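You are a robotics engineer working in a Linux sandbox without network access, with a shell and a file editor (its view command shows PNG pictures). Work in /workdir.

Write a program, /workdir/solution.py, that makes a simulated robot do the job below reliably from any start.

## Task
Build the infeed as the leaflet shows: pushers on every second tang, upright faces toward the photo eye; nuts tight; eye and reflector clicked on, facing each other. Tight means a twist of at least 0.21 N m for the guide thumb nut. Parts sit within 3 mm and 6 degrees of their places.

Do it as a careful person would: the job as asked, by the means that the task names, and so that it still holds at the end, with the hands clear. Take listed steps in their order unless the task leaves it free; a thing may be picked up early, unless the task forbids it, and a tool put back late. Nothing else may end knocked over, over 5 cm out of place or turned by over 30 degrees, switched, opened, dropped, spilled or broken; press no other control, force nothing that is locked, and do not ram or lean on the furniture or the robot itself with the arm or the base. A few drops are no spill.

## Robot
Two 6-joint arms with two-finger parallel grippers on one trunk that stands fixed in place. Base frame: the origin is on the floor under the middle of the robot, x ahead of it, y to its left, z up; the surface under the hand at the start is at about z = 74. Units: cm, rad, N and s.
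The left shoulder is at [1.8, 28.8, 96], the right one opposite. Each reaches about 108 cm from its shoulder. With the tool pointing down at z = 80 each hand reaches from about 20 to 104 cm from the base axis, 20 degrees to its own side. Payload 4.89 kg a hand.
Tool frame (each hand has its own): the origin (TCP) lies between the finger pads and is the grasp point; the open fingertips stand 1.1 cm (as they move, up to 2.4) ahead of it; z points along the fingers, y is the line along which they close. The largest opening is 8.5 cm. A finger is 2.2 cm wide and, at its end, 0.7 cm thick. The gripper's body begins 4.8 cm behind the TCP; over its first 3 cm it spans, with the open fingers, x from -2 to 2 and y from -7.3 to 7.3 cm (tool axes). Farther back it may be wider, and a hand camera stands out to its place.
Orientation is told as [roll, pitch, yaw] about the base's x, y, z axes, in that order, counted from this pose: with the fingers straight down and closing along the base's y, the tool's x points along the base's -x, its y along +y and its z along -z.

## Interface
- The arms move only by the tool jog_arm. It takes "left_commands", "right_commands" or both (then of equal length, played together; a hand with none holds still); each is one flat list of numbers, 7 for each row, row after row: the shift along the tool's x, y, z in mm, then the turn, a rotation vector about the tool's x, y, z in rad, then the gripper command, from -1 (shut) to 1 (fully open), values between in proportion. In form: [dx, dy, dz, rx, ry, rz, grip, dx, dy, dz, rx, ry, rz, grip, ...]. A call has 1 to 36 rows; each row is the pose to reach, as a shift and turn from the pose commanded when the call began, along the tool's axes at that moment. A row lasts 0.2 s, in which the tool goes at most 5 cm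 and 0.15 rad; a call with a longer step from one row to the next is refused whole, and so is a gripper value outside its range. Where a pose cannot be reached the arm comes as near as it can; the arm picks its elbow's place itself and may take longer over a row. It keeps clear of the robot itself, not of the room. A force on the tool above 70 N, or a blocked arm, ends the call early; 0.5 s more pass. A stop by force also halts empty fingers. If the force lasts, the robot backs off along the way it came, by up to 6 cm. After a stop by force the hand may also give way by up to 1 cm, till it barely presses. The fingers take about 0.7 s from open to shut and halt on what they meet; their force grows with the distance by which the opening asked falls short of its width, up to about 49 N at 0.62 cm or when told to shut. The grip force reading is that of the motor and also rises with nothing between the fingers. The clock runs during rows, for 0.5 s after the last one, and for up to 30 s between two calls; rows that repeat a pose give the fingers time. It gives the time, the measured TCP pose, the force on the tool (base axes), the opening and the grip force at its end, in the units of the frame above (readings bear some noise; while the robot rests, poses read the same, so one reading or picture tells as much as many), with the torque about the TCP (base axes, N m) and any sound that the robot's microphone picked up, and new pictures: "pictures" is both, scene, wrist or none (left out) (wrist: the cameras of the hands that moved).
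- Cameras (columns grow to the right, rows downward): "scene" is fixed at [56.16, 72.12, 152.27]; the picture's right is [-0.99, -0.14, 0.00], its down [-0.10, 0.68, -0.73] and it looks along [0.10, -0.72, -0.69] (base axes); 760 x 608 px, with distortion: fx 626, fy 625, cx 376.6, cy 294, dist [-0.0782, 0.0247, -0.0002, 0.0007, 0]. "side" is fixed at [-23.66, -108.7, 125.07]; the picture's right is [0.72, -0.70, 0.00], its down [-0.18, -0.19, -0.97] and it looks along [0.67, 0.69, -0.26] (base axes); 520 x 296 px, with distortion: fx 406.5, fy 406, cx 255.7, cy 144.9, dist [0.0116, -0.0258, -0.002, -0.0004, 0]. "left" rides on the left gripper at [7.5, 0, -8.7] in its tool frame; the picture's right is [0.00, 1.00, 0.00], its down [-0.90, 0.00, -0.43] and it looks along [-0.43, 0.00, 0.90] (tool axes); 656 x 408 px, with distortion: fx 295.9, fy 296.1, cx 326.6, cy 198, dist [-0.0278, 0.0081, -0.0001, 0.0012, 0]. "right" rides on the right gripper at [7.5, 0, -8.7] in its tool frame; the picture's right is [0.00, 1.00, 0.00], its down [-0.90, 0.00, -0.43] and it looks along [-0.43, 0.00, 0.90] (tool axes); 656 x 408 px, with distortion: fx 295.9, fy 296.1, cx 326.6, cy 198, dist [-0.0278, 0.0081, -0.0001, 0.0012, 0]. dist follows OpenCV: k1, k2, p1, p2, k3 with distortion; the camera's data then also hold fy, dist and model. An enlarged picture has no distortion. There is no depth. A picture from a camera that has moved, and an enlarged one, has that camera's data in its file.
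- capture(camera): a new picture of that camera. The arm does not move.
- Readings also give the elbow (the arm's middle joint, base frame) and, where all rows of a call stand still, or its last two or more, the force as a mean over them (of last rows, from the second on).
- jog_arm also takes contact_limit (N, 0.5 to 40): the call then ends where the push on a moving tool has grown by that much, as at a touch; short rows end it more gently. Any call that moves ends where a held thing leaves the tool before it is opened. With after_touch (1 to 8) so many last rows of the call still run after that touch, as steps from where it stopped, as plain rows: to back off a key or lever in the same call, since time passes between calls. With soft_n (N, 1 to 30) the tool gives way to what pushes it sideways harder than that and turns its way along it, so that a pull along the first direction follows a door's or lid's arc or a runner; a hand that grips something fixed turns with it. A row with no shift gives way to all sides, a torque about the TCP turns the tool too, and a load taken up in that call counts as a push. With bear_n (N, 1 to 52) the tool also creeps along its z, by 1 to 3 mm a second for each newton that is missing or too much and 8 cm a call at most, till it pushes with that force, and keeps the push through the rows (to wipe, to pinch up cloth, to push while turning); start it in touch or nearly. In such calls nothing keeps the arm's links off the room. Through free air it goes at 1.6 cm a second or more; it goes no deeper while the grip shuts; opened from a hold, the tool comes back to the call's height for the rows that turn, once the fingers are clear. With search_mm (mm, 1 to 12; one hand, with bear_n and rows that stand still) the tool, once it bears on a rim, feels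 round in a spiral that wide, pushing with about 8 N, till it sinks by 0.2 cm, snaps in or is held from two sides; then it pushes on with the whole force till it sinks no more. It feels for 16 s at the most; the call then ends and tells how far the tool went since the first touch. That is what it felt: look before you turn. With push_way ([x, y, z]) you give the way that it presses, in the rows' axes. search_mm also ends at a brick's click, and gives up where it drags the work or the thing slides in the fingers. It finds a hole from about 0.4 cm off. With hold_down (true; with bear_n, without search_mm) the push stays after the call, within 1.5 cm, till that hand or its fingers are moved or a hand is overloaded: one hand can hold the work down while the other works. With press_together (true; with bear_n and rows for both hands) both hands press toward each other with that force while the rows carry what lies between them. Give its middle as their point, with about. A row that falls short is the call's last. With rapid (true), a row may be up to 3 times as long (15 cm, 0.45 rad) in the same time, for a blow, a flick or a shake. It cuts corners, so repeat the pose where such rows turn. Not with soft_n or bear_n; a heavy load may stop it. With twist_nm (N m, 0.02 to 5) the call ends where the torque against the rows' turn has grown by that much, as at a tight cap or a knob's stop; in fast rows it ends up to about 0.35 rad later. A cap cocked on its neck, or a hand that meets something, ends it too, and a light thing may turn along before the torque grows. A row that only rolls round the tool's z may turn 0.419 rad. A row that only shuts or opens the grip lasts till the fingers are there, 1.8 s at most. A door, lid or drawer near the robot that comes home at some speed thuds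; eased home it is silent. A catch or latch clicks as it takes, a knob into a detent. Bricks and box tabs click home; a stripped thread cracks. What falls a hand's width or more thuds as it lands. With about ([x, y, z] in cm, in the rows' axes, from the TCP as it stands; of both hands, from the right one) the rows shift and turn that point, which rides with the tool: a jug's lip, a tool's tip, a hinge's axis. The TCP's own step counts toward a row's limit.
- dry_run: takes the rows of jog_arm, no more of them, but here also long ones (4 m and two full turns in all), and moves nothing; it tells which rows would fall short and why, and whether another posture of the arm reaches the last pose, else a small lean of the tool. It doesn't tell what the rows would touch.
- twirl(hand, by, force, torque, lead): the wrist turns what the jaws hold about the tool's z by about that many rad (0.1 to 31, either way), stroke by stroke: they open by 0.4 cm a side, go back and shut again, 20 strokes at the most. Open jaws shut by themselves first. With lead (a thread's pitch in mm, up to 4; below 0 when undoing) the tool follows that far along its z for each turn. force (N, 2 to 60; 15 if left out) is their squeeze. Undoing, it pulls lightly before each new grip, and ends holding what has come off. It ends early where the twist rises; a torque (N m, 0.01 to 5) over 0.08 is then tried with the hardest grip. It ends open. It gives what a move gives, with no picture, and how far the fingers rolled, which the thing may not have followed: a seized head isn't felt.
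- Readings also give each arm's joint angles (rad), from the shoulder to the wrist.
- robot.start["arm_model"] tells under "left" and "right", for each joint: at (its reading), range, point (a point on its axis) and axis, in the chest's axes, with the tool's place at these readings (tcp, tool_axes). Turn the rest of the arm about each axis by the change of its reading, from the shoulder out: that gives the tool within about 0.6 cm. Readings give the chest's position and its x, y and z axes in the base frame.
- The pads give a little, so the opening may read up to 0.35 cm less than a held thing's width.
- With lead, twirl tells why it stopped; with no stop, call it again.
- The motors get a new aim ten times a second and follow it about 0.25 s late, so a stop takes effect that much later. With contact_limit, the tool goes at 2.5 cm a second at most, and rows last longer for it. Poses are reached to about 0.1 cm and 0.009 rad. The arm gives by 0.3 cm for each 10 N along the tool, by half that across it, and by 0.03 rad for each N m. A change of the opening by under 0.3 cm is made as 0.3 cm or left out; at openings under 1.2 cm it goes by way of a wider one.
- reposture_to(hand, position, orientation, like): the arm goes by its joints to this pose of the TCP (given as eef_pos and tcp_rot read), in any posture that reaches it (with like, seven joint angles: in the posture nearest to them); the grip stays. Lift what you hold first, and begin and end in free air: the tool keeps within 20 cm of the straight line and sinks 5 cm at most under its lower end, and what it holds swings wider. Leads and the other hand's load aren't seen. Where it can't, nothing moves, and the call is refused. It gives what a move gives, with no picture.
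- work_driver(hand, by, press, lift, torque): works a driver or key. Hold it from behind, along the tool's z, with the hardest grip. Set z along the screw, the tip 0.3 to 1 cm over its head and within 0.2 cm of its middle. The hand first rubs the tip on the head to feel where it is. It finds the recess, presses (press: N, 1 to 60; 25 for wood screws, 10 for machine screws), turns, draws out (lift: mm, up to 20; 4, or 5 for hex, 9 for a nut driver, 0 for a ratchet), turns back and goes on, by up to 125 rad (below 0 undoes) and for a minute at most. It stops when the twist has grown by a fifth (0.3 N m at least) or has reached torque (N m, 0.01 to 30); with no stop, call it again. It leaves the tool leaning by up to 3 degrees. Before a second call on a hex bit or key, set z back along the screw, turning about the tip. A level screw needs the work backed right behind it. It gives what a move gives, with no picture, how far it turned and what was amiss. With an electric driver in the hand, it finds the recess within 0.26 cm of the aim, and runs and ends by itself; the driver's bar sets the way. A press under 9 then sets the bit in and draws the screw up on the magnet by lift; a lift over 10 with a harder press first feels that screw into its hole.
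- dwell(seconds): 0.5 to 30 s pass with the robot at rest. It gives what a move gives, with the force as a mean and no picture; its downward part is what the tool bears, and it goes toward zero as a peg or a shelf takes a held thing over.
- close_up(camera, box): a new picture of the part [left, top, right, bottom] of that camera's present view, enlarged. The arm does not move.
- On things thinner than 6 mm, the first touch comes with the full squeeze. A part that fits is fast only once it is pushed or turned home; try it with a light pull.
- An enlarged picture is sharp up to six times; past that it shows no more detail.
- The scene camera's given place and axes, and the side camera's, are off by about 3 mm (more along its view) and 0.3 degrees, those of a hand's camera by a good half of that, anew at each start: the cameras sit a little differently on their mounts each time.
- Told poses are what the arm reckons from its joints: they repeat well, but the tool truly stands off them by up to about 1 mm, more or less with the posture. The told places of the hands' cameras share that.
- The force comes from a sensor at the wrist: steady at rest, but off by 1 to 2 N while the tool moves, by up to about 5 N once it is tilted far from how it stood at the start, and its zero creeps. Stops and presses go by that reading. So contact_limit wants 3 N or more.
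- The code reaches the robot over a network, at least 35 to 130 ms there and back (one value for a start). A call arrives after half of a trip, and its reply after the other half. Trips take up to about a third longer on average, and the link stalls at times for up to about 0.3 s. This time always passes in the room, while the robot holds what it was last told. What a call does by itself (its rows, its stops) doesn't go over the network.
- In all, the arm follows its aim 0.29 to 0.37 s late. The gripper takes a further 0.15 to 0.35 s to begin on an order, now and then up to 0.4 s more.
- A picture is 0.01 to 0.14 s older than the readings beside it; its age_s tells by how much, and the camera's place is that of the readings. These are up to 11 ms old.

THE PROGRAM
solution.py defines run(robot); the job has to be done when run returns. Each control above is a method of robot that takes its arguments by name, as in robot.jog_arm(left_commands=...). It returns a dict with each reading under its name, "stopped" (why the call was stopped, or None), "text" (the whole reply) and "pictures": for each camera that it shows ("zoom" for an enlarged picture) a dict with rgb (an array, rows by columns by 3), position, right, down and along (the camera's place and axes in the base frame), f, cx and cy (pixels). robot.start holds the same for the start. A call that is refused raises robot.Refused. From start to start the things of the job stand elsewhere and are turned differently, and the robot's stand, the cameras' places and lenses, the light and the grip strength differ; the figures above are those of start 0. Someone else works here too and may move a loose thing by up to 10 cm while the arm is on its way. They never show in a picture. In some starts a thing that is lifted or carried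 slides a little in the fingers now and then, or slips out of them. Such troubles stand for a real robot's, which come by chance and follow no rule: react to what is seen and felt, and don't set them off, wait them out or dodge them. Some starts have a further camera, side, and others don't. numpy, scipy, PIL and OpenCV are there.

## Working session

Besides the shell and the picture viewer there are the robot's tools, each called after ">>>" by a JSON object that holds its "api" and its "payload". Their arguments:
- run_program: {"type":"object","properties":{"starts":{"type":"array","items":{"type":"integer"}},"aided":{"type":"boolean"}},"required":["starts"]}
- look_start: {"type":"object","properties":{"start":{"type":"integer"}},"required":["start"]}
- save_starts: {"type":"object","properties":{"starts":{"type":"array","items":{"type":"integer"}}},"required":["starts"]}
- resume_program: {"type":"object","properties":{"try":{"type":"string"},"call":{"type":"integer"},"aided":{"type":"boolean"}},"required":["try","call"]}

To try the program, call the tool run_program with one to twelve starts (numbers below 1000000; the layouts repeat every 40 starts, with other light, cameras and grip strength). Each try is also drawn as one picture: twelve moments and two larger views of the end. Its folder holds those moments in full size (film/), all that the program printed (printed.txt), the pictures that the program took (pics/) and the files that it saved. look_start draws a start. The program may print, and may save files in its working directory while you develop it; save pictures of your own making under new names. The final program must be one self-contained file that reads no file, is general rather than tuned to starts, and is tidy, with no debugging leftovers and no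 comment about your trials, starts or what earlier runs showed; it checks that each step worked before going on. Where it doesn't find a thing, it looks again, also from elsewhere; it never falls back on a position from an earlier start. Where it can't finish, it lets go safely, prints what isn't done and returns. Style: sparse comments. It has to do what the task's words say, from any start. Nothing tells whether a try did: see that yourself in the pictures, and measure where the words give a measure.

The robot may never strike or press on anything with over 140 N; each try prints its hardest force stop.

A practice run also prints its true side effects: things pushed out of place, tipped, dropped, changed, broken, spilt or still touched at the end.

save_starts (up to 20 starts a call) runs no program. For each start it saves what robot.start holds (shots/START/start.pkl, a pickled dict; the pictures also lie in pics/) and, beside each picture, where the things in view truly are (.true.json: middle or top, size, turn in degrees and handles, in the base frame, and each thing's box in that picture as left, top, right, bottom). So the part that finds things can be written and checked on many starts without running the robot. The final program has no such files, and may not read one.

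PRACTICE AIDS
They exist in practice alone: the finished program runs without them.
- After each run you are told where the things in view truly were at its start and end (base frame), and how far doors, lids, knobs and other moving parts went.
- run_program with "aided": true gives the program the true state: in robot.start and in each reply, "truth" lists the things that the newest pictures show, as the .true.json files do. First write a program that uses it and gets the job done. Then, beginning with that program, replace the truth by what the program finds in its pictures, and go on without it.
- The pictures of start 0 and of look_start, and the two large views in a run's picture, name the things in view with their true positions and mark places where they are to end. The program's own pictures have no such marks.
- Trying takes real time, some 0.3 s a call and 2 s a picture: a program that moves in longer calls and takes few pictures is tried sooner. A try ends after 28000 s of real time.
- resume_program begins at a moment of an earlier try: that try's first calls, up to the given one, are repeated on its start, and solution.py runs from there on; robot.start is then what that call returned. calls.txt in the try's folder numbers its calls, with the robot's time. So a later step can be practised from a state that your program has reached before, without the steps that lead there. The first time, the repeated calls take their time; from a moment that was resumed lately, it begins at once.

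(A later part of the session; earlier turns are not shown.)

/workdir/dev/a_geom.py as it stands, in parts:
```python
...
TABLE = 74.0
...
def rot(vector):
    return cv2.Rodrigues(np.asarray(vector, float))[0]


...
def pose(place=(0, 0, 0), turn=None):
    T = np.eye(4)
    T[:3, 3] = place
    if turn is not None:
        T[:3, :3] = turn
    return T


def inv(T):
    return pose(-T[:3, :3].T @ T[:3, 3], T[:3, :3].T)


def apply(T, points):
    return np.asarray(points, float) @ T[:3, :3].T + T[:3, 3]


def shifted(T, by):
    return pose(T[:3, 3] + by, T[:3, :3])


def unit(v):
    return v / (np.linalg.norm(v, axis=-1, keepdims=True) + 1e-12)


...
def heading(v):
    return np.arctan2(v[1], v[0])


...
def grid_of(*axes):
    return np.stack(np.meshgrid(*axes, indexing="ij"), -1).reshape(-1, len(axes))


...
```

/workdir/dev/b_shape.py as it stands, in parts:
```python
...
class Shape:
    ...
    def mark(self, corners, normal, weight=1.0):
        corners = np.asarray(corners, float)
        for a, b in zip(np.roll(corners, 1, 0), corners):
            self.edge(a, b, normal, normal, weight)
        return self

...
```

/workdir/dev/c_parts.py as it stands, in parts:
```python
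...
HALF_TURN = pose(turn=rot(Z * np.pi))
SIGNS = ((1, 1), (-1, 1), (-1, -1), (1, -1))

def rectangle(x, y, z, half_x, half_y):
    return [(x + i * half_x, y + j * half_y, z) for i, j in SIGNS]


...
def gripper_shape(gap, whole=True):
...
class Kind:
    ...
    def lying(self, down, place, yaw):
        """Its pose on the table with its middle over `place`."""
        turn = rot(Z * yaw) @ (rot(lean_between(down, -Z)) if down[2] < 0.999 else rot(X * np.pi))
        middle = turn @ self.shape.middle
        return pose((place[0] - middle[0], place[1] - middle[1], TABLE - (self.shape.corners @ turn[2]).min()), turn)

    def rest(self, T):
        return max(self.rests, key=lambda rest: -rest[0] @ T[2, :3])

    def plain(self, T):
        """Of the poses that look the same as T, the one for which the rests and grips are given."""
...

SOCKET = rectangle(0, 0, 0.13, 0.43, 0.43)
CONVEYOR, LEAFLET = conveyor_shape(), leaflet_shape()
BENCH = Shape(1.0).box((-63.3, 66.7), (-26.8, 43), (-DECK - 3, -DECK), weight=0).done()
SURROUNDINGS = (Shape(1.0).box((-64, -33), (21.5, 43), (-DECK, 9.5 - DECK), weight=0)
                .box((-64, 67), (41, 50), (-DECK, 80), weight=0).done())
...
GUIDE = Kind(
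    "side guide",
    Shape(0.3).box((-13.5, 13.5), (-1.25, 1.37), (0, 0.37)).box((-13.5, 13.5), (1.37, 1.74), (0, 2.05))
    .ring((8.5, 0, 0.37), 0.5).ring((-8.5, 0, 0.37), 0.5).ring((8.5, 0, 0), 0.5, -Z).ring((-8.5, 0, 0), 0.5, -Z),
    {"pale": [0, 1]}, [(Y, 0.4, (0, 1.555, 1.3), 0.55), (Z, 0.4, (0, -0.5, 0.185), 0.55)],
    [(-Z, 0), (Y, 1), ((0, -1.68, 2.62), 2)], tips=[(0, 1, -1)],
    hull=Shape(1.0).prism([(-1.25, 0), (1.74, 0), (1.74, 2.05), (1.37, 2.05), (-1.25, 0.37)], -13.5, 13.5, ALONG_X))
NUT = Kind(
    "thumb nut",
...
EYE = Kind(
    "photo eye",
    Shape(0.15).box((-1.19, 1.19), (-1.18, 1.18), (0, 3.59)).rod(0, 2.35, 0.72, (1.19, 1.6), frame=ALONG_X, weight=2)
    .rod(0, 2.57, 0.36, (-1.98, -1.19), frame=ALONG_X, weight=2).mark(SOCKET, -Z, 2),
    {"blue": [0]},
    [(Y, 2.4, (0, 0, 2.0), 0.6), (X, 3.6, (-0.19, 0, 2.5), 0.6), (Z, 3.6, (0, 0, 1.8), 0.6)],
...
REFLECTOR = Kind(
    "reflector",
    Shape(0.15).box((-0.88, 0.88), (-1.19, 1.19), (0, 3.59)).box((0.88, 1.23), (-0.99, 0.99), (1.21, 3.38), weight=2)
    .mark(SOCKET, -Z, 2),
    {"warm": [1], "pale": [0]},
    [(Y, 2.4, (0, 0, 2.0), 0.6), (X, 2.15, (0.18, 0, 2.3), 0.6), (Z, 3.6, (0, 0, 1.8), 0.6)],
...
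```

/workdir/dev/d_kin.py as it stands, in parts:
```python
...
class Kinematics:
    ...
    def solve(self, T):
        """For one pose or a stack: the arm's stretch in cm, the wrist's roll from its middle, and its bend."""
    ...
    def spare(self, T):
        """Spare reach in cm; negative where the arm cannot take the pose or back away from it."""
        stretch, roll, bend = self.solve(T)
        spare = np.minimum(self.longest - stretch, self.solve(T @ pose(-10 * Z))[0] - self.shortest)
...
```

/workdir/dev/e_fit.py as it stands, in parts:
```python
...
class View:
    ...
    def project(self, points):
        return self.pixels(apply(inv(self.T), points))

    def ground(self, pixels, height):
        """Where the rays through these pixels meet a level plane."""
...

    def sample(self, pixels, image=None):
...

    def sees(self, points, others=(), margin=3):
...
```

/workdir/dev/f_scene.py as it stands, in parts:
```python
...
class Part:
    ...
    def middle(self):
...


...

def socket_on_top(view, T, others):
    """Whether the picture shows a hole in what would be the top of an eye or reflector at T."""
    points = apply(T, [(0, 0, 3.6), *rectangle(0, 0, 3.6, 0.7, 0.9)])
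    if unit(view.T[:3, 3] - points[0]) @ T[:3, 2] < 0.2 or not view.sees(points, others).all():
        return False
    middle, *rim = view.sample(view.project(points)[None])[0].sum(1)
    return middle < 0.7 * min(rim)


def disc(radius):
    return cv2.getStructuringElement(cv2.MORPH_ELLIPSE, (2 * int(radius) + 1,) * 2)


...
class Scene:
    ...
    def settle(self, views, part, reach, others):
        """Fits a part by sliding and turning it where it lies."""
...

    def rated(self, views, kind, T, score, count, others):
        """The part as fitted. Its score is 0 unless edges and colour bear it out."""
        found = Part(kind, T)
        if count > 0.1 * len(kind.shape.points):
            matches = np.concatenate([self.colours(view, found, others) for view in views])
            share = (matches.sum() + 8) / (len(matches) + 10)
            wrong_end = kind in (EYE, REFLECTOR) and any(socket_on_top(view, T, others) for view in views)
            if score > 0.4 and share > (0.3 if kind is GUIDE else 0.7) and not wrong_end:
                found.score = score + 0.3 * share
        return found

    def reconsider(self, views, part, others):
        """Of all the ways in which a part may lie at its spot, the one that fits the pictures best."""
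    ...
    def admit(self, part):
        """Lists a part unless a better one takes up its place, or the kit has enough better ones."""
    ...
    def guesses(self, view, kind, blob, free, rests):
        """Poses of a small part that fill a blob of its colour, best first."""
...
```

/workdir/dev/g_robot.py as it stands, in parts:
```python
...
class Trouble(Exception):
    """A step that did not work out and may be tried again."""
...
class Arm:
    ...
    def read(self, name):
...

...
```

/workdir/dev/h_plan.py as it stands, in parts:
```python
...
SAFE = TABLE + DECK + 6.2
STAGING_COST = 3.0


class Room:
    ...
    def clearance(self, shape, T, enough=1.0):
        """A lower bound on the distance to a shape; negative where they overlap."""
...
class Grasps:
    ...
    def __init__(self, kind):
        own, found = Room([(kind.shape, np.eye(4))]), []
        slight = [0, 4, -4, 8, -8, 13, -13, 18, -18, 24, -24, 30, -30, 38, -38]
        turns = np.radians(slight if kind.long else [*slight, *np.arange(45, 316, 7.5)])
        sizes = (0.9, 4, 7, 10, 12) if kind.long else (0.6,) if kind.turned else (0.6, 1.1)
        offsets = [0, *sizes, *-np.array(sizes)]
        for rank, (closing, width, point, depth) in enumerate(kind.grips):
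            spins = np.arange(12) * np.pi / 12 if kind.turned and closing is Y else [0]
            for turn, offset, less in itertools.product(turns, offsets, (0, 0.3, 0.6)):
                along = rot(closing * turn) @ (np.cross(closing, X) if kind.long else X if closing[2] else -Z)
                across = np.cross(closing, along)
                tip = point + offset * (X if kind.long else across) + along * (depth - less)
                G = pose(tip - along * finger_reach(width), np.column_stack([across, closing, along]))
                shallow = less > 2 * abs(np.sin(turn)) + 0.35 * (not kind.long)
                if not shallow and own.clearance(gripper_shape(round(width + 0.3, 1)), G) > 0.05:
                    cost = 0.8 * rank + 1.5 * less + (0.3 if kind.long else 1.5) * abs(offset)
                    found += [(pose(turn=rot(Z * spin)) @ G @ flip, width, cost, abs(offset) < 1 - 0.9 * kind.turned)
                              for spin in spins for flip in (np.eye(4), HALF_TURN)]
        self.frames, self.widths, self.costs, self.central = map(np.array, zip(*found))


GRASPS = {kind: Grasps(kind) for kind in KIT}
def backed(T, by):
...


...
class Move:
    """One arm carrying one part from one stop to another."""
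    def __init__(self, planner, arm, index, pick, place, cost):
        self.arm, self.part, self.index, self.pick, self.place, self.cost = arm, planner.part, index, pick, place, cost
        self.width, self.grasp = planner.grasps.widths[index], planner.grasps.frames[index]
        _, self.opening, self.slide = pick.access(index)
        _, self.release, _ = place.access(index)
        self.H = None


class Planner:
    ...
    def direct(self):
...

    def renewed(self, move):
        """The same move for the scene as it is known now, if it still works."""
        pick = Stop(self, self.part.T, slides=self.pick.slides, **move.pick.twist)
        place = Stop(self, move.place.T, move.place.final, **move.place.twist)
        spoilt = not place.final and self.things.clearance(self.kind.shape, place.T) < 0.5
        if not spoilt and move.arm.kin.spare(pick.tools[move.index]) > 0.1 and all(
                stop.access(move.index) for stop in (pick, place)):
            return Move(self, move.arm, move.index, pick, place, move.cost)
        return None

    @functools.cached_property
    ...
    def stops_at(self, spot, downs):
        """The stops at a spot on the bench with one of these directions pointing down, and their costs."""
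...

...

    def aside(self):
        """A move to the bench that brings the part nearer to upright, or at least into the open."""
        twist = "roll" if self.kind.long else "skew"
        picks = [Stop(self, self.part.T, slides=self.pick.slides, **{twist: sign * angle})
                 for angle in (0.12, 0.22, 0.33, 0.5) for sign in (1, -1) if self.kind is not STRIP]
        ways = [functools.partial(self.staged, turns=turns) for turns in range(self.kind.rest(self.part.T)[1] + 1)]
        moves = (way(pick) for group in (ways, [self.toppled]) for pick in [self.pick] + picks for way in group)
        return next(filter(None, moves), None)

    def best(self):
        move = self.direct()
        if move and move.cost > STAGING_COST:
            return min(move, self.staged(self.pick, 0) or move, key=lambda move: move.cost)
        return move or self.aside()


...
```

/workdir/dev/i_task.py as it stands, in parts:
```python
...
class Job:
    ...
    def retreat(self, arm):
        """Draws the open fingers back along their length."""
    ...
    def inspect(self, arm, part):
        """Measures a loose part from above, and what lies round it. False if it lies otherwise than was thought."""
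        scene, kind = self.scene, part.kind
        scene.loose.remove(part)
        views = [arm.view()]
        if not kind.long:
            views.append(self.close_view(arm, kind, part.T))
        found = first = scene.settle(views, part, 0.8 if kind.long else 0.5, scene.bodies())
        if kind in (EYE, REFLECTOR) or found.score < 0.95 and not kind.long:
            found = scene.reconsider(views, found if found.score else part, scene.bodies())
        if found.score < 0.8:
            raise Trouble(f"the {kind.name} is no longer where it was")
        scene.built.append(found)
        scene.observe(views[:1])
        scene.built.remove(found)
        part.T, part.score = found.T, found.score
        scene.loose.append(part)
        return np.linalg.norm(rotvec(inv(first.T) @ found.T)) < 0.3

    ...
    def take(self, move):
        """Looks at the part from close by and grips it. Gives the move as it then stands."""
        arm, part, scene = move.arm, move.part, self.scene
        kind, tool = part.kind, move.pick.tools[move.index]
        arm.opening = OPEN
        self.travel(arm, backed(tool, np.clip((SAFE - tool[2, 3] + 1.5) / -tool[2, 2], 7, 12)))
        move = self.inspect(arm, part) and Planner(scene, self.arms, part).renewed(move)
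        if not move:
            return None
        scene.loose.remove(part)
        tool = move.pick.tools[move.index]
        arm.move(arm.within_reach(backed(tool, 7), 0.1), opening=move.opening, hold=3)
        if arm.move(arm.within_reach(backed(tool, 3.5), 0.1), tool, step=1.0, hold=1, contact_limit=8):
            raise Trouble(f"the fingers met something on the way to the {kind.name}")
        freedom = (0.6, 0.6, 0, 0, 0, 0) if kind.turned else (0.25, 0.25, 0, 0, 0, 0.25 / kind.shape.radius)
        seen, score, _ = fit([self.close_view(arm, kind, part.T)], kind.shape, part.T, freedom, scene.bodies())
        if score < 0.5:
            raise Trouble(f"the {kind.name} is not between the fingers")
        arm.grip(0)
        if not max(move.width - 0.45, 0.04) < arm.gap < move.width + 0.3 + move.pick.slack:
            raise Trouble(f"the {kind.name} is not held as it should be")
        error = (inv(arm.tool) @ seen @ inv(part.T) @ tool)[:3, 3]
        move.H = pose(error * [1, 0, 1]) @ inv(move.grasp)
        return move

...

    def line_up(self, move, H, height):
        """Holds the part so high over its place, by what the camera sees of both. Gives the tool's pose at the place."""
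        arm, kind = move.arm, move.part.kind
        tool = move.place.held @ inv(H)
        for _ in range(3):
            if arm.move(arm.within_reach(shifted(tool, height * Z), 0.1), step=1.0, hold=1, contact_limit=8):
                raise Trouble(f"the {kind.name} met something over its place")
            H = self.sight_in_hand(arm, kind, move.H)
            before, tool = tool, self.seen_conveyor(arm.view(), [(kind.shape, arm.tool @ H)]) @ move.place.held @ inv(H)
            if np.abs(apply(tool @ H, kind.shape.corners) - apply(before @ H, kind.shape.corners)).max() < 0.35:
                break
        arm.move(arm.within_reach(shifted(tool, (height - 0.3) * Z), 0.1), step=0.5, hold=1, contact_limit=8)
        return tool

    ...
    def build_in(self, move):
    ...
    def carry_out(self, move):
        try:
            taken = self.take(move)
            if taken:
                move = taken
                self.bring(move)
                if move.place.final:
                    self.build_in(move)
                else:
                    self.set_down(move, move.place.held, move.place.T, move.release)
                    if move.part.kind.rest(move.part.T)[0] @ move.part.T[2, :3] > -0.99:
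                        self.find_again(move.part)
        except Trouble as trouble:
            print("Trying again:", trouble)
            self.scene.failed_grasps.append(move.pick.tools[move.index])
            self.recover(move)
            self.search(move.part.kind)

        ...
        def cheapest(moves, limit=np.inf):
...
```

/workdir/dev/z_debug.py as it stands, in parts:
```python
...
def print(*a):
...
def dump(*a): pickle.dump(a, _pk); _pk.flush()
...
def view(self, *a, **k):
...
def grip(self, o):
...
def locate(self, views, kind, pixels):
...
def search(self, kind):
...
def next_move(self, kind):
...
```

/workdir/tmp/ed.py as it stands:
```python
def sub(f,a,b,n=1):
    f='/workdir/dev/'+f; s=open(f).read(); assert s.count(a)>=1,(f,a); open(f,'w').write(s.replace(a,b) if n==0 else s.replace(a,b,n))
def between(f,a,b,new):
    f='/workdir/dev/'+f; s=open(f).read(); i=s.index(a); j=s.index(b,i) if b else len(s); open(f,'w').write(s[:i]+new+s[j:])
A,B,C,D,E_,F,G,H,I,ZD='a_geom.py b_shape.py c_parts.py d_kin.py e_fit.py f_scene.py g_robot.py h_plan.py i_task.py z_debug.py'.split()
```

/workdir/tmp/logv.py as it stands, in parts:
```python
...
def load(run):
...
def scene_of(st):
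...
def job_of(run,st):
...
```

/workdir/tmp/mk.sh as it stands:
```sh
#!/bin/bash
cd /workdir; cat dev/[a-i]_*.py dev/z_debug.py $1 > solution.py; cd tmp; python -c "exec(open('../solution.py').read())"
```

View /workdir/tmp/a.png

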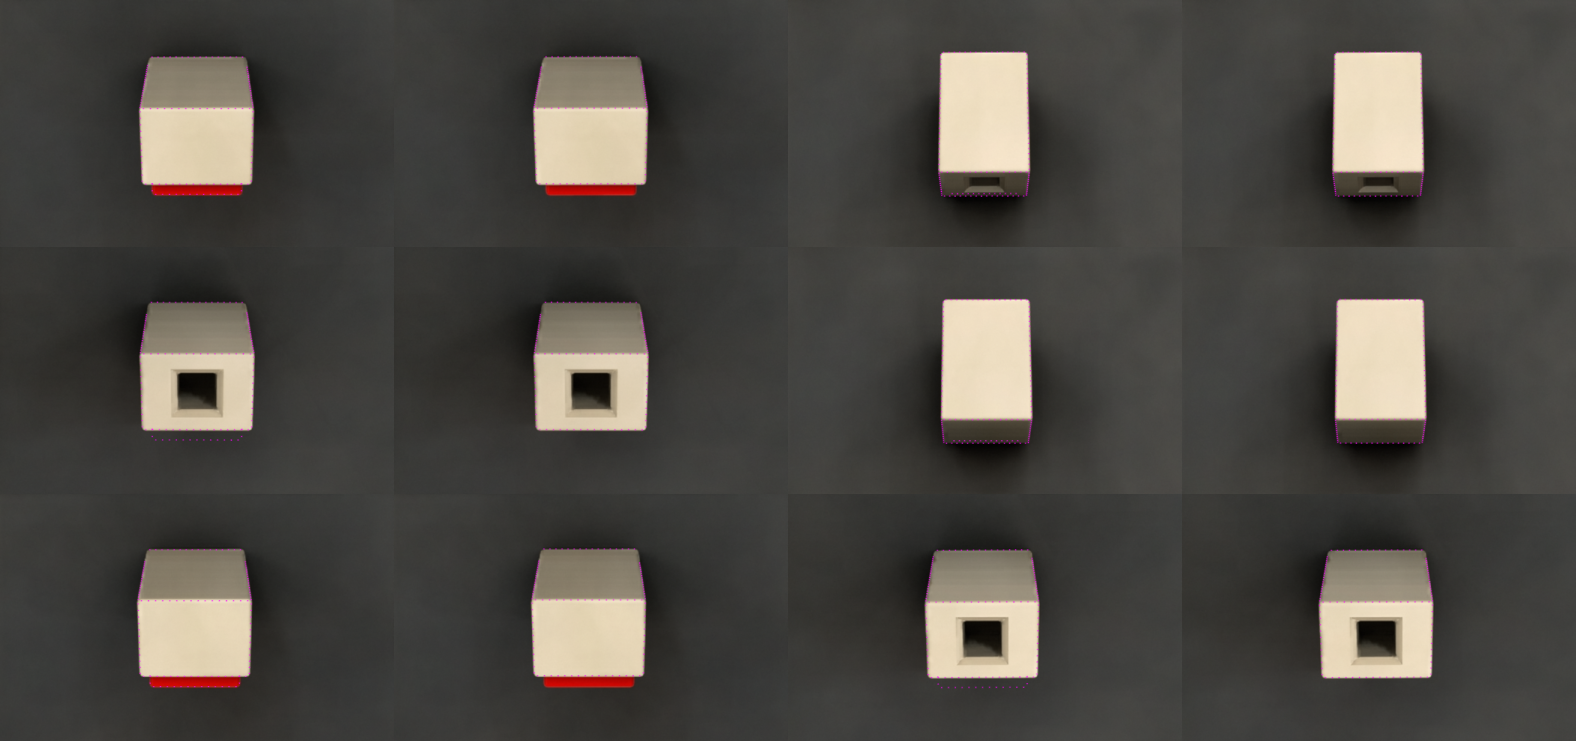

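```bash
cd /workdir && cat > tmp/t15.py <<'EOF'
__name__='m'
exec(open('/workdir/tmp/logv.py').read())
rows=[]
for d in sorted(glob.glob('/workdir/runs/01[2-9]*')):
    run=os.path.basename(d)
    if run in ('019_start47','016_start43') or not os.path.exists(d+'/log.pkl'): continue
    vs,L=load(run)
    for f in L['fits']:
        if f[0] in('inspect',) and f[1] in('reflector','photo eye') and f[5]>0.6:
            for i in f[2]:
                v=vs[i]; T=f[4]
                for z,sg in ((3.6,1),(0,-1)):
                    pts=apply(T,[(0,0,z),*rectangle(0,0,z,0.7,0.9)]); fac=sg*unit(v.T[:3,3]-pts[0])@T[:3,2]
                    if fac>0.1 and v.sees(pts).all():
                        m,*rim=v.sample(v.project(pts)[None])[0].sum(1)
                        rows.append((f[1],z==0,v.focal[0]>400,fac,m/min(rim),min(rim),run,i))
pickle.dump(rows,open('/workdir/tmp/sock.pkl','wb'))
for name in ('reflector','photo eye'):
  for sock in (True,False):
    for zoom in (True,False):
      for lo,hi in ((0.1,0.2),(0.2,0.3),(0.3,0.45),(0.45,0.7),(0.7,1.01)):
        r=np.sort([x[4] for x in rows if x[0]==name and x[1]==sock and x[2]==zoom and lo<x[3]<=hi])
        if len(r): print(name,'socket' if sock else 'top','zoom' if zoom else 'wide',lo,hi,len(r),r[:3],r[-3:])
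EOF
cd tmp; python t15.py
```

```text
reflector socket zoom 0.45 0.7 1 [0.92] [0.92]
reflector socket wide 0.45 0.7 1 [0.61] [0.61]
reflector top zoom 0.2 0.3 9 [0.97 1.01 1.09] [1.23 1.26 1.29]
reflector top zoom 0.7 1.01 57 [0.99 1.   1.  ] [1.23 1.26 1.31]
reflector top wide 0.2 0.3 9 [1.08 1.09 1.12] [1.5  1.52 1.68]
reflector top wide 0.7 1.01 57 [0.99 0.99 0.99] [1.67 1.69 1.71]
photo eye socket zoom 0.2 0.3 2 [1.69 2.14] [1.69 2.14]
photo eye socket zoom 0.45 0.7 2 [0.61 0.75] [0.61 0.75]
photo eye socket wide 0.2 0.3 2 [0.95 1.03] [0.95 1.03]
photo eye socket wide 0.45 0.7 2 [0.46 0.49] [0.46 0.49]
photo eye top zoom 0.1 0.2 1 [1.13] [1.13]
photo eye top zoom 0.2 0.3 3 [1.15 1.22 1.26] [1.15 1.22 1.26]
photo eye top zoom 0.3 0.45 28 [1.08 1.11 1.12] [1.3  1.33 1.35]
photo eye top zoom 0.7 1.01 53 [0.95 0.97 0.99] [1.08 1.36 1.87]
photo eye top wide 0.1 0.2 1 [1.09] [1.09]
photo eye top wide 0.2 0.3 3 [0.97 1.23 1.46] [0.97 1.23 1.46]
photo eye top wide 0.3 0.45 28 [1.16 1.18 1.21] [1.52 1.53 1.59]
photo eye top wide 0.7 1.01 53 [0.99 0.99 0.99] [1.1  1.71 2.08]
```

```bash
cd /workdir && cat > tmp/t15.py <<'EOF'
__name__='m'
exec(open('/workdir/tmp/logv.py').read())
rows=[]; ims=[]
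G=grid_of(*[np.linspace(-0.6,0.6,9)]*2); B=np.c_[np.ones(len(G)),G,G**2,G[:,0]*G[:,1]][:,:3]
for d in sorted(glob.glob('/workdir/runs/01[2-9]*')):
    run=os.path.basename(d)
    if not os.path.exists(d+'/log.pkl'): continue
    vs,L=load(run)
    for f in L['fits']:
        if f[0] in('inspect','take') and f[1] in('reflector','photo eye') and f[5]>0.6:
            for i in f[2]:
                v=vs[i]; T=f[4]
                for z,sg in ((3.6,1),(0,-1)):
                    pts=apply(T,np.c_[G,np.full(len(G),z)]); s=v.T[:3,3]-pts.mean(0); fac=sg*unit(s)@T[:3,2]
                    if fac>0.1 and v.sees(pts).all():
                        y=np.log(v.sample(v.project(pts)[None])[0].sum(1)+30); r=np.std(y-B@np.linalg.lstsq(B,y,rcond=None)[0])
                        px=fac*v.focal[0]/np.linalg.norm(s)
                        rows.append((f[1],z==0,px,fac,r,run,i))
for name in ('reflector','photo eye'):
  for sock in (True,False):
      for lo,hi in ((0,5),(5,8),(8,12),(12,20),(20,40),(40,500)):
        r=sorted([(round(x[4],3),x[5][:3]+x[5][9:]+':'+str(x[6])) for x in rows if x[0]==name and x[1]==sock and lo<x[2]<=hi])
        if len(r): print(name,'socket' if sock else 'top',lo,hi,len(r),'med',r[len(r)//2][0],*[f'{a}({b})' for a,b in (r if sock else r[-7:])])
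EOF
cd tmp; python t15.py
```

```text
reflector socket 0 5 4 med 0.25 0.126(01947:183) 0.237(01643:227) 0.25(01643:279) 0.261(01643:249)
reflector socket 5 8 2 med 0.312 0.258(01643:310) 0.312(01875:129)
reflector socket 8 12 5 med 0.491 0.002(01947:154) 0.005(01947:130) 0.491(01643:326) 0.518(01947:176) 0.529(01947:138)
reflector socket 12 20 2 med 0.498 0.287(01947:184) 0.498(01643:245)
reflector socket 20 40 6 med 0.37 0.26(01875:130) 0.341(01947:185) 0.37(01643:228) 0.37(01643:311) 0.372(01643:250) 0.376(01643:280)
reflector socket 40 500 12 med 0.562 0.004(01947:155) 0.006(01947:131) 0.01(01947:156) 0.012(01947:132) 0.316(01875:131) 0.536(01643:328) 0.562(01643:246) 0.619(01643:327) 0.674(01947:140) 0.69(01947:178) 0.692(01947:177) 0.71(01947:139)
reflector top 0 5 17 med 0.037 0.05(01947:149) 0.074(01453:548) 0.089(01227:130) 0.222(01947:157) 0.225(01947:147) 0.246(01947:143) 0.263(01947:133)
reflector top 8 12 30 med 0.033 0.041(01643:220) 0.046(01453:565) 0.046(01552:123) 0.048(01769:124) 0.051(0122:120) 0.057(01210:144) 0.06(01956:122)
reflector top 12 20 51 med 0.005 0.645(01643:277) 0.647(01643:294) 0.669(01643:264) 0.692(01643:281) 0.719(01643:251) 0.813(01947:136) 0.824(01947:160)
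reflector top 20 40 14 med 0.021 0.021(01769:123) 0.021(01947:142) 0.026(01958:125) 0.273(01947:144) 0.302(01947:148) 0.33(01947:158) 0.352(01947:134)
reflector top 40 500 139 med 0.027 0.716(01643:313) 0.72(01643:253) 0.729(01643:282) 0.735(01643:266) 0.791(01643:252) 0.897(01947:137) 0.897(01947:161)
photo eye socket 0 5 2 med 0.244 0.165(01899:112) 0.244(01956:108)
photo eye socket 8 12 2 med 0.403 0.399(01967:108) 0.403(01227:116)
photo eye socket 12 20 2 med 0.287 0.284(01899:113) 0.287(01956:109)
photo eye socket 20 40 3 med 0.361 0.332(01899:114) 0.361(01967:109) 0.377(01956:110)
photo eye socket 40 500 3 med 0.465 0.417(01227:117) 0.465(01967:110) 0.503(01227:118)
photo eye top 0 5 34 med 0.026 0.033(01746:106) 0.034(01227:119) 0.034(01877:108) 0.038(01210:130) 0.039(01749:118) 0.042(01442:405) 0.044(01967:111)
photo eye top 5 8 7 med 0.049 0.02(0122:109) 0.035(01216:130) 0.046(01643:211) 0.049(01947:116) 0.05(0122:111) 0.063(01216:126) 0.066(01565:113)
photo eye top 8 12 4 med 0.03 0.021(01643:199) 0.024(01440:756) 0.03(01875:119) 0.063(01210:124)
photo eye top 12 20 57 med 0.011 0.015(01746:109) 0.015(01967:114) 0.016(01453:527) 0.018(01210:133) 0.023(01643:207) 0.029(01216:122) 0.033(01210:131)
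photo eye top 20 40 33 med 0.023 0.031(01941:119) 0.037(01442:406) 0.037(01557:138) 0.038(01442:419) 0.046(01749:119) 0.049(01746:107) 0.049(01967:112)
photo eye top 40 500 106 med 0.019 0.037(01749:123) 0.04(01442:463) 0.042(01442:430) 0.043(01442:443) 0.045(01442:506) 0.054(01210:125) 0.076(01210:126)
```

```bash
cd /workdir && cat > tmp/e1.py <<'EOF'
exec(open('/workdir/tmp/ed.py').read())
between(F,'def socket_on_top','def disc(','''def wrong_end(view, T, others):
    """Whether the picture contradicts an eye or reflector at T: its foot has a socket, its top is plain."""
    spots = grid_of(*[np.linspace(-0.6, 0.6, 9)] * 2)
    slope = np.c_[spots, np.ones(len(spots))]
    for height, outward in ((0, -T[:3, 2]), (3.6, T[:3, 2])):
        points = apply(T, slope * [1, 1, height])
        sight = view.T[:3, 3] - points.mean(0)
        if view.focal[0] * (sight @ outward) / (sight @ sight) > 5 and view.sees(points, others).all():
            light = np.log(view.sample(view.project(points)[None])[0].sum(1) + 30)
            roughness = np.std(light - slope @ np.linalg.lstsq(slope, light, rcond=None)[0])
            return roughness > 0.17 if height else roughness < 0.12
    return False


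''')
sub(F,"""            wrong_end = kind in (EYE, REFLECTOR) and any(socket_on_top(view, T, others) for view in views)
            if score > 0.4 and share > (0.3 if kind is GUIDE else 0.7) and not wrong_end:""",
"""            reversed_ = kind in (EYE, REFLECTOR) and any(wrong_end(view, T, others) for view in views)
            if score > 0.4 and share > (0.3 if kind is GUIDE else 0.7) and not reversed_:""".replace('reversed_','flipped'))
sub(I,"found if found.score else part,","found if found.score else Part(kind, part.T),")
sub(C,"\n\nSOCKET = rectangle(0, 0, 0.13, 0.43, 0.43)\n","\n")
sub(C,".mark(SOCKET, -Z, 2),\n    {\"blue\"",",\n    {\"blue\"")
sub(C,"\n    .mark(SOCKET, -Z, 2),",",")
EOF
python tmp/e1.py; grep -n "SOCKET" dev/*.py; cd tmp; python t14.py | cut -c1-60; cd ..; python tmp/logv.py 019_start60 4 0.6 73 74 75 76 77 78 80 81 83 84 86 87 95 96 98 99
```

```text
[128, 129] prior down [ 0.  0. -1.] score 1.05
   1.04 [-0. -0. -1.] 0 [(np.float64(0.92), array([608., 605
   0.82 [-0. -0. -1.] 2 [(np.float64(0.92), array([609., 626
   0.72 [0. 1. 0.] 1 [(np.float64(-0.06), array([593., 612.,
[133, 134] prior down [1. 0. 0.] score 0.00
   1.12 [1. 0. 0.] 2 [(np.float64(-0.49), array([662., 657.,
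   0.73 [1. 0. 0.] 1 [(np.float64(-0.05), array([634., 649.,
   0.73 [1. 0. 0.] 3 [(np.float64(-0.05), array([601., 175.,
[136, 137] prior down [ 0.  0. -1.] score 0.00
   1.15 [0. 0. 1.] 0 [(np.float64(-0.94), array([376., 594.,
   0.66 [0. 1. 0.] 1 [(np.float64(-0.06), array([632., 610.,
   0.65 [0. 0. 1.] 1 [(np.float64(-0.94), array([404., 606.,
[141, 142] prior down [1. 0. 0.] score 1.08
   1.08 [1. 0. 0.] 0 [(np.float64(0.37), array([159., 145., 
   0.74 [1. 0. 0.] 3 [(np.float64(-0.04), array([569., 180.,
   0.74 [1. 0. 0.] 1 [(np.float64(-0.06), array([644., 657.,
[152, 153] prior down [ 0.  0. -1.] score 1.12
   1.08 [-0. -0. -1.] 0 [(np.float64(0.92), array([617., 620
   0.86 [-0. -0. -1.] 2 [(np.float64(0.92), array([616., 623
   0.66 [-1. -0. -0.] 3 [(np.float64(-0.08), array([124., 10
[160, 161] prior down [ 0.  0. -1.] score 0.00
   1.13 [0. 0. 1.] 0 [(np.float64(-0.94), array([410., 628.,
   0.67 [0. 0. 1.] 1 [(np.float64(-0.94), array([426., 649.,
   0.65 [1. 0. 0.] 2 [(np.float64(0.31), array([357., 324., 
```

View /workdir/tmp/a.png

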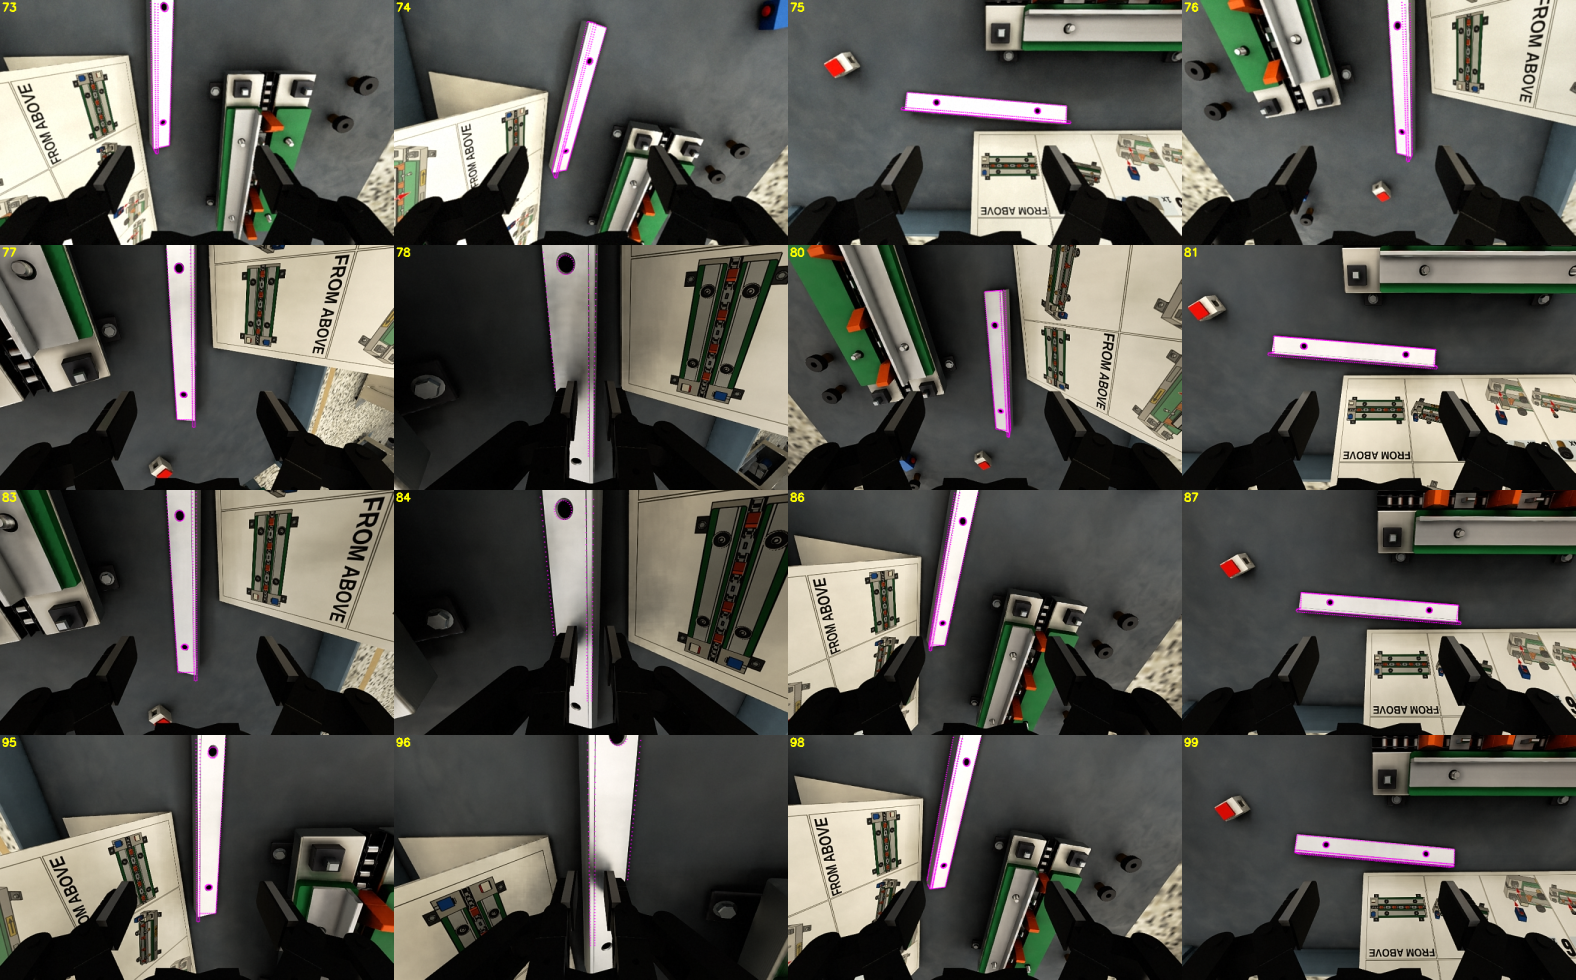

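```bash
cd /workdir && cat > tmp/e1.py <<'EOF'
exec(open('/workdir/tmp/ed.py').read())
between(F,'        kind, pixel = part.kind, views[-1]','    def admit(','''        kind, pixel = part.kind, views[-1].project(part.middle)

        def bearing(T):
            return heading(T[:, 0 if kind.long or abs(T[2, 2]) > 0.7 else 2])

        found = [part]
        for (down, _), quarter in itertools.product(kind.rests, range(0, 4, 1 + kind.long)):
            T = kind.lying(down, (0, 0), 0)
            place = views[-1].ground([pixel], apply(T, kind.shape.middle)[2])[0]
            T = kind.lying(down, place, bearing(part.T) - bearing(T) + quarter * np.pi / 2)
            found.append(self.settle(views, Part(kind, T), 1.5 if kind.long else 0.6, others))
        return max(found, key=lambda other: other.score + 0.02 * (other is part))

''')
between(F,'        for part in found:\n            if part.score > 0.78','    def guesses(','''        best = max(found, key=lambda part: part.score, default=None)
        if best and kind is GUIDE:
            best = self.reconsider(views, best, others)
        if best and best.score > 0.78:
            self.admit(best)

''')
EOF
python tmp/e1.py; cat > tmp/t16.py <<'EOF'
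import sys; A=sys.argv[1:]; __name__='m'
exec(open('/workdir/tmp/logv.py').read()); cv2.setNumThreads(1)
for d in sorted(sum((glob.glob(f'/workdir/runs/{a}') for a in A),[])):
    run=os.path.basename(d); vs,L=load(run); n=0
    for ids,name,pixels,st,new in L['locates']:
        if name!='side guide' or not new or n>5: continue
        n+=1; sc=scene_of(st); views=[vs[i] for i in ids]; before=list(sc.loose); t=time.time()
        sc.locate(views,GUIDE,pixels); got=[p for p in sc.loose if p not in before]
        print(run,ids[0],'was',(-new[0][2,:3]).round(1)+0,'now',*[f"{p.middle.round(1)} {(-p.T[2,:3]).round(2)+0} {p.score:.2f}" for p in got],'%.0fs'%(time.time()-t),flush=True)
EOF
cd tmp; python t16.py '019_start60' '016*' '014*'
```

```text
014_start40 759 was [ 0.   1.  -0.3] now [ 54.7 -14.5  75. ] [ 0.  0. -1.] 0.88 10s
014_start42 214 was [-0.2 -0.1 -1. ] now [87.9  4.9 79.9] [-0.17  0.3  -0.94] 0.83 10s
014_start42 254 was [ 0.  0. -1.] now [69.3  3.  75. ] [ 0.  0. -1.] 1.05 4s
014_start45 289 was [ 0.   0.5 -0.9] now 10s
014_start45 466 was [ 0.  -1.  -0.2] now [83.2 -9.2 80.9] [-0.03 -0.98 -0.21] 0.81 7s
014_start45 598 was [ 0.  -1.  -0.2] now [83.7 -7.  80.4] [ 0.04 -0.96 -0.27] 0.83 7s
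014_start45 625 was [ 0.  -1.  -0.2] now [83.5 -7.  80.6] [-0.03  0.6   0.8 ] 0.82 7s
014_start45 640 was [ 0.  -1.  -0.2] now [83.  -7.1 80.8] [-0.03 -0.99 -0.16] 0.84 6s
014_start45 664 was [ 0.  -1.  -0.2] now 6s
014_start53 113 was [0. 1. 0.] now [62.8  9.  75.5] [0. 1. 0.] 0.91 10s
014_start53 148 was [0. 1. 0.] now [62.8  9.1 75.5] [0. 1. 0.] 1.00 4s
014_start53 168 was [0. 1. 0.] now [62.8  9.1 75.5] [0. 1. 0.] 1.02 4s
014_start53 334 was [0. 1. 0.] now [62.8  9.1 75.5] [0. 1. 0.] 1.00 4s
016_start43 20 was [ 0.  0. -1.] now [ 70.  -15.9  75. ] [ 0.  0. -1.] 0.98 8s
016_start43 105 was [ 0.  0. -1.] now [ 61.6 -31.8  75. ] [ 0.  0. -1.] 0.99 10s
016_start43 117 was [0. 1. 0.] now [ 65.9 -14.9  75.5] [0. 1. 0.] 0.83 10s
016_start43 123 was [ 0.  0. -1.] now [ 64.1 -18.8  75. ] [ 0.  0. -1.] 1.03 4s
016_start44 112 was [ 0.  0. -1.] now [ 75.  -46.3  75. ] [ 0.  0. -1.] 1.06 4s
016_start44 118 was [ 0.   0.7 -0.7] now [ 78.4 -40.9  75.7] [ 0.    0.68 -0.73] 1.04 10s
016_start44 135 was [ 0.   0.7 -0.7] now [ 78.4 -41.   75.7] [ 0.    0.69 -0.72] 0.95 9s
016_start44 141 was [ 0.  -0.5  0.9] now [ 85.3 -27.3  74.3] [ 0.   -0.54  0.84] 0.88 10s
016_start44 197 was [ 0.  -0.2 -1. ] now [ 85.3 -27.4  74.3] [ 0.   -0.54  0.84] 0.92 9s
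016_start44 202 was [ 0.  -0.2 -1. ] now [ 85.3 -27.3  74.3] [ 0.   -0.54  0.84] 0.91 10s
016_start54 118 was [-0.1  1.  -0.2] now [ 69.2 -30.2  76.9] [-0.09  0.97 -0.21] 0.85 9s
016_start54 127 was [ 0.  0. -1.] now [ 69.  -28.2  75. ] [ 0.  0. -1.] 0.98 9s
016_start54 127 was [ 0.  0. -1.] now [ 71.  -34.5  75. ] [ 0.  0. -1.] 0.95 9s
016_start54 142 was [ 0.  0. -1.] now [ 74.6 -31.5  75. ] [ 0.  0. -1.] 0.99 9s
019_start60 73 was [ 0.  -0.5 -0.9] now [89.7 -1.  74.3] [ 0.   -0.54  0.84] 0.90 9s
019_start60 79 was [ 0.  -0.3 -1. ] now [89.8 -0.8 74.3] [ 0.   -0.54  0.84] 1.00 10s
019_start60 85 was [ 0.  -0.3 -1. ] now [89.9 -0.9 74.3] [ 0.   -0.54  0.84] 0.98 10s
019_start60 91 was [ 0.  -0.3 -1. ] now [89.9 -0.8 74.3] [ 0.   -0.54  0.84] 0.96 10s
019_start60 97 was [ 0.  -0.5  0.8] now [89.9 -0.9 74.3] [ 0.   -0.54  0.84] 0.97 10s
019_start60 101 was [ 0.  -0.6  0.8] now [89.9 -0.9 74.3] [ 0.   -0.54  0.84] 0.98 10s
```

```bash
cd /workdir && cat > tmp/e1.py <<'EOF'
exec(open('/workdir/tmp/ed.py').read())
sub(C,'''    {"pale": [0, 1]}, [(Y, 0.4, (0, 1.555, 1.3), 0.55), (Z, 0.4, (0, -0.5, 0.185), 0.55)],
    [(-Z, 0), (Y, 1), ((0, -1.68, 2.62), 2)], tips=[(0, 1, -1)],''','''    {"pale": [0, 1]},
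    [(Y, 0.4, (0, 1.555, 1.3), 0.55), (Z, 0.4, (0, -0.5, 0.185), 0.55),
     (np.cross(X, ON_EDGES), EDGE_SPAN, (0, 0.245, 1.025), 0.12)],
    [(-Z, 0), (Y, 1), (ON_EDGES, 2)], tips=[(0, 1, -1)],''')
sub(C,'''SIGNS = ((1, 1)''','''ON_EDGES, EDGE_SPAN = unit(np.array([0, -1.68, 2.62])), 3.65  # a side guide that lies like a roof
SIGNS = ((1, 1)''')
sub(H,"shallow = less > 2 * abs(np.sin(turn)) + 0.35 * (not kind.long)","shallow = less > min(2 * abs(np.sin(turn)) + 0.35 * (not kind.long), 2 * depth)")
sub(H,'''        self.H = None

''','''        self.H, self.overturns = None, False

    def tipped(self, angle, height):
        """The tool so high over a guide's place, tipped so that the guide's base hangs below its wall."""
        tool = self.place.tools[self.index]
        return pose((*tool[:2, 3], TABLE + height), rot(self.place.T[:3, 0] * -angle) @ tool[:3, :3])

''')
sub(H,'''            return Move(self, move.arm, move.index, pick, place, move.cost)
        return None
''','''            renewed = Move(self, move.arm, move.index, pick, place, move.cost)
            renewed.overturns = move.overturns
            return renewed
        return None
''')
sub(H,'''    def aside(self):
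''','''    def overturning(self):
        """A move that takes a guide by its free edges to where the hand can tip it, away from the robot."""
        balanced = (self.grasps.widths == EDGE_SPAN) & (np.abs(self.grasps.frames[:, 0, 3]) < 0.1)
        for _, spot in self.spots[:60] if self.cheapest(self.pick, [self.pick]) else ():
            for stop in (stop for cost, stop in self.stops_at(spot, [ON_EDGES]) if cost < 0.2):
                for costs, arm in zip(stop.costs, self.arms):
                    costs[~balanced | (unit((spot - arm.kin.base) * [1, 1, 0]) @ stop.T[:3, 1] < 0.7)] = np.inf
                move = self.cheapest(self.pick, [stop])
                if move and all(move.arm.kin.spare(T) > 0.5 and self.things.clearance(gripper_shape(4.5), T) > 0.9
                                for T in itertools.starmap(move.tipped, (TIP_HIGH, TIP_BACK, TIP_LOW))):
                    move.overturns = True
                    return move
        return None

    def aside(self):
''')
sub(H,'''    def best(self):
        move = self.direct()
''','''    def best(self):
        move = self.direct()
''')
sub(H,'''        twist = "roll" if self.kind.long else "skew"
''','''        move = self.kind is GUIDE and self.kind.rest(self.part.T)[1] == 2 and self.overturning()
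        if move:
            return move
        twist = "roll" if self.kind.long else "skew"
''')
sub(H,"STAGING_COST = 3.0\n","STAGING_COST = 3.0\nTIP_HIGH, TIP_BACK, TIP_LOW = (1.66, 27), (0.52, 18), (0.52, 3)\n")
sub(I,'''        arm.grip(0)
        if not max(move.width''','''        if move.width == EDGE_SPAN:
            arm.move(backed(tool, -0.15))
        arm.grip(0)
        if not max(move.width''')
sub(I,'''    def line_up(self''','''    def turn_over(self, move):
        """Tips the hand, lets a guide roll from its edges onto the lower finger, and slides it off onto its base."""
        arm, low = move.arm, move.tipped(*TIP_LOW)
        if arm.move(move.tipped(0, TIP_BACK[1]), move.tipped(*TIP_HIGH), step=2.0, hold=2):
            raise Trouble("the side guide could not be tipped")
        arm.move(opening=EDGE_SPAN + 0.6, hold=4)
        arm.grip(0)
        if not arm.holds or arm.move(move.tipped(*TIP_BACK), shifted(low, 8 * Z), step=2.0):
            raise Trouble("the side guide was lost as it was turned over")
        if not arm.move(shifted(low, 1.2 * Z), step=1.0, contact_limit=6):
            arm.move(shifted(low, -0.6 * Z), step=0.2, contact_limit=4)
        arm.move(shifted(arm.aim, 0.25 * Z))
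        arm.grip(arm.gap + 0.6)
        arm.move(backed(arm.aim, 3.5), step=0.4)
        self.retreat(arm)
        self.lost_at = low[:3, 3]
        self.search(GUIDE)

    def line_up(self''')
sub(I,'''                    self.build_in(move)
                else:
''','''                    self.build_in(move)
                elif move.overturns:
                    self.turn_over(move)
                else:
''')
EOF
python tmp/e1.py; cat > tmp/t17.py <<'EOF'
__name__='m'
exec(open('/workdir/tmp/logv.py').read())
run='019_start60'
vs,L=load(run); st=L['states'][264]; j=job_of(run,st); s=j.scene
print(j.arms[0].kin.link,j.arms[0].kin.length,[(w,np.sum(GRASPS[GUIDE].widths==w)) for w in set(GRASPS[GUIDE].widths)])
t=time.time(); m=j.next_move(GUIDE); print(time.time()-t)
print(m.arm.hand,m.part.middle,m.place.T,m.overturns,m.opening,m.slide,m.grasp)
for a in (TIP_HIGH,TIP_LOW): T=m.tipped(*a); print(T,'down',-(T@inv(m.grasp))[2,:3],m.arm.kin.solve(T))
EOF
cd tmp; python t17.py; grep -n "" ../runs/019_start60/calls.txt | sed -n '178,188p'
```

```text
10.004291999999996 24.208380999999992 [(np.float64(0.4), np.int64(1276)), (np.float64(3.65), np.int64(330))]
0.00016617774963378906
178:178 312.4 s jog_arm
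179:179 312.4 s capture
180:180 314.2 s jog_arm
181:181 316.3 s jog_arm
182:182 318.4 s jog_arm
183:183 319.7 s jog_arm
184:184 321.0 s jog_arm
185:185 322.5 s jog_arm
186:186 324.4 s jog_arm
187:187 324.5 s capture
188:188 326.3 s jog_armTraceback (most recent call last):
  File "/workdir/tmp/t17.py", line 7, in <module>
    print(m.arm.hand,m.part.middle,m.place.T,m.overturns,m.opening,m.slide,m.grasp)
          ^^^^^
AttributeError: 'NoneType' object has no attribute 'arm'
```

```bash
cd /workdir/tmp && sed -i "s/^t=time.time(); m=/s.loose.append(Part(GUIDE,[l for l in L['locates'] if l[0][0]==97][0][4][0],1.0))\nt=time.time(); m=/" t17.py && sed -i 's/(1.66, 27)/(1.66, 25)/' ../dev/h_plan.py && python t17.py
```

```text
10.004291999999996 24.208380999999992 [(np.float64(0.4), np.int64(1276)), (np.float64(3.65), np.int64(330))]
7.588346242904663
right [89.93 -0.88 74.26] [[ 0.87 -0.42 -0.27 73.45]
 [-0.5  -0.73 -0.47 -9.58]
 [ 0.    0.54 -0.84 74.99]
 [ 0.    0.    0.    1.  ]] False 5.25 [0. 0. 0.] [[-1.    0.    0.   -4.  ]
 [ 0.   -0.84 -0.54  1.41]
 [ 0.   -0.54  0.84 -0.79]
 [ 0.    0.    0.    1.  ]]
[[-0.87 -0.04 -0.5  69.61]
 [ 0.5  -0.08 -0.86 -8.24]
 [-0.   -1.    0.09 99.  ]
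 [ 0.    0.    0.    1.  ]] down [-0.   -0.79 -0.61] (np.float64(94.04392977115408), np.float64(-1.627329452643343), np.float64(0.845429397115181))
[[-0.87  0.43 -0.25 69.61]
 [ 0.5   0.75 -0.43 -8.24]
 [-0.   -0.5  -0.87 77.  ]
 [ 0.    0.    0.    1.  ]] down [-0.   -0.89  0.46] (np.float64(72.53280208801758), np.float64(-0.9922543116781098), np.float64(0.9543225383542256))
```

```bash
cd /workdir/tmp && cat >> t17.py <<'EOF'
m.part.T=m.place.T
t=time.time(); m=j.next_move(GUIDE); print(time.time()-t)
print(m.arm.hand,m.part.middle,m.place.T,m.overturns,m.opening,m.slide,m.grasp)
for a in (TIP_HIGH,TIP_LOW): T=m.tipped(*a); print(T,'down',-(T@inv(m.grasp))[2,:3],m.arm.kin.solve(T))
EOF
python t17.py | tail -17; cd ..; tmp/mk.sh
```

```text
 [ 0.    0.    0.    1.  ]] down [-0.   -0.89  0.46] (np.float64(72.53280208801758), np.float64(-0.9922543116781098), np.float64(0.9543225383542256))
0.06368041038513184
right [ 73.07 -10.24  74.26] [[ -0.87   0.42   0.27  60.69]
 [  0.5    0.73   0.47 -10.92]
 [  0.     0.54  -0.84  74.99]
 [  0.     0.     0.     1.  ]] True 5.25 [0. 0. 0.] [[ 1.    0.    0.    0.  ]
 [-0.    0.84 -0.54  1.41]
 [-0.    0.54  0.84 -0.79]
 [ 0.    0.    0.    1.  ]]
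[[ -0.87  -0.04   0.5   61.07]
 [  0.5   -0.08   0.86 -10.26]
 [ -0.     1.     0.09  99.  ]
 [  0.     0.     0.     1.  ]] down [-0.   -0.79 -0.61] (np.float64(45.1664304365747), np.float64(-1.746952017120923), np.float64(0.4545904355416618))
[[ -0.87   0.43   0.25  61.07]
 [  0.5    0.75   0.43 -10.26]
 [ -0.     0.5   -0.87  77.  ]
 [  0.     0.     0.     1.  ]] down [-0.   -0.89  0.46] (np.float64(42.409387334123906), np.float64(-0.7504612977609597), np.float64(0.922390914477065))
```

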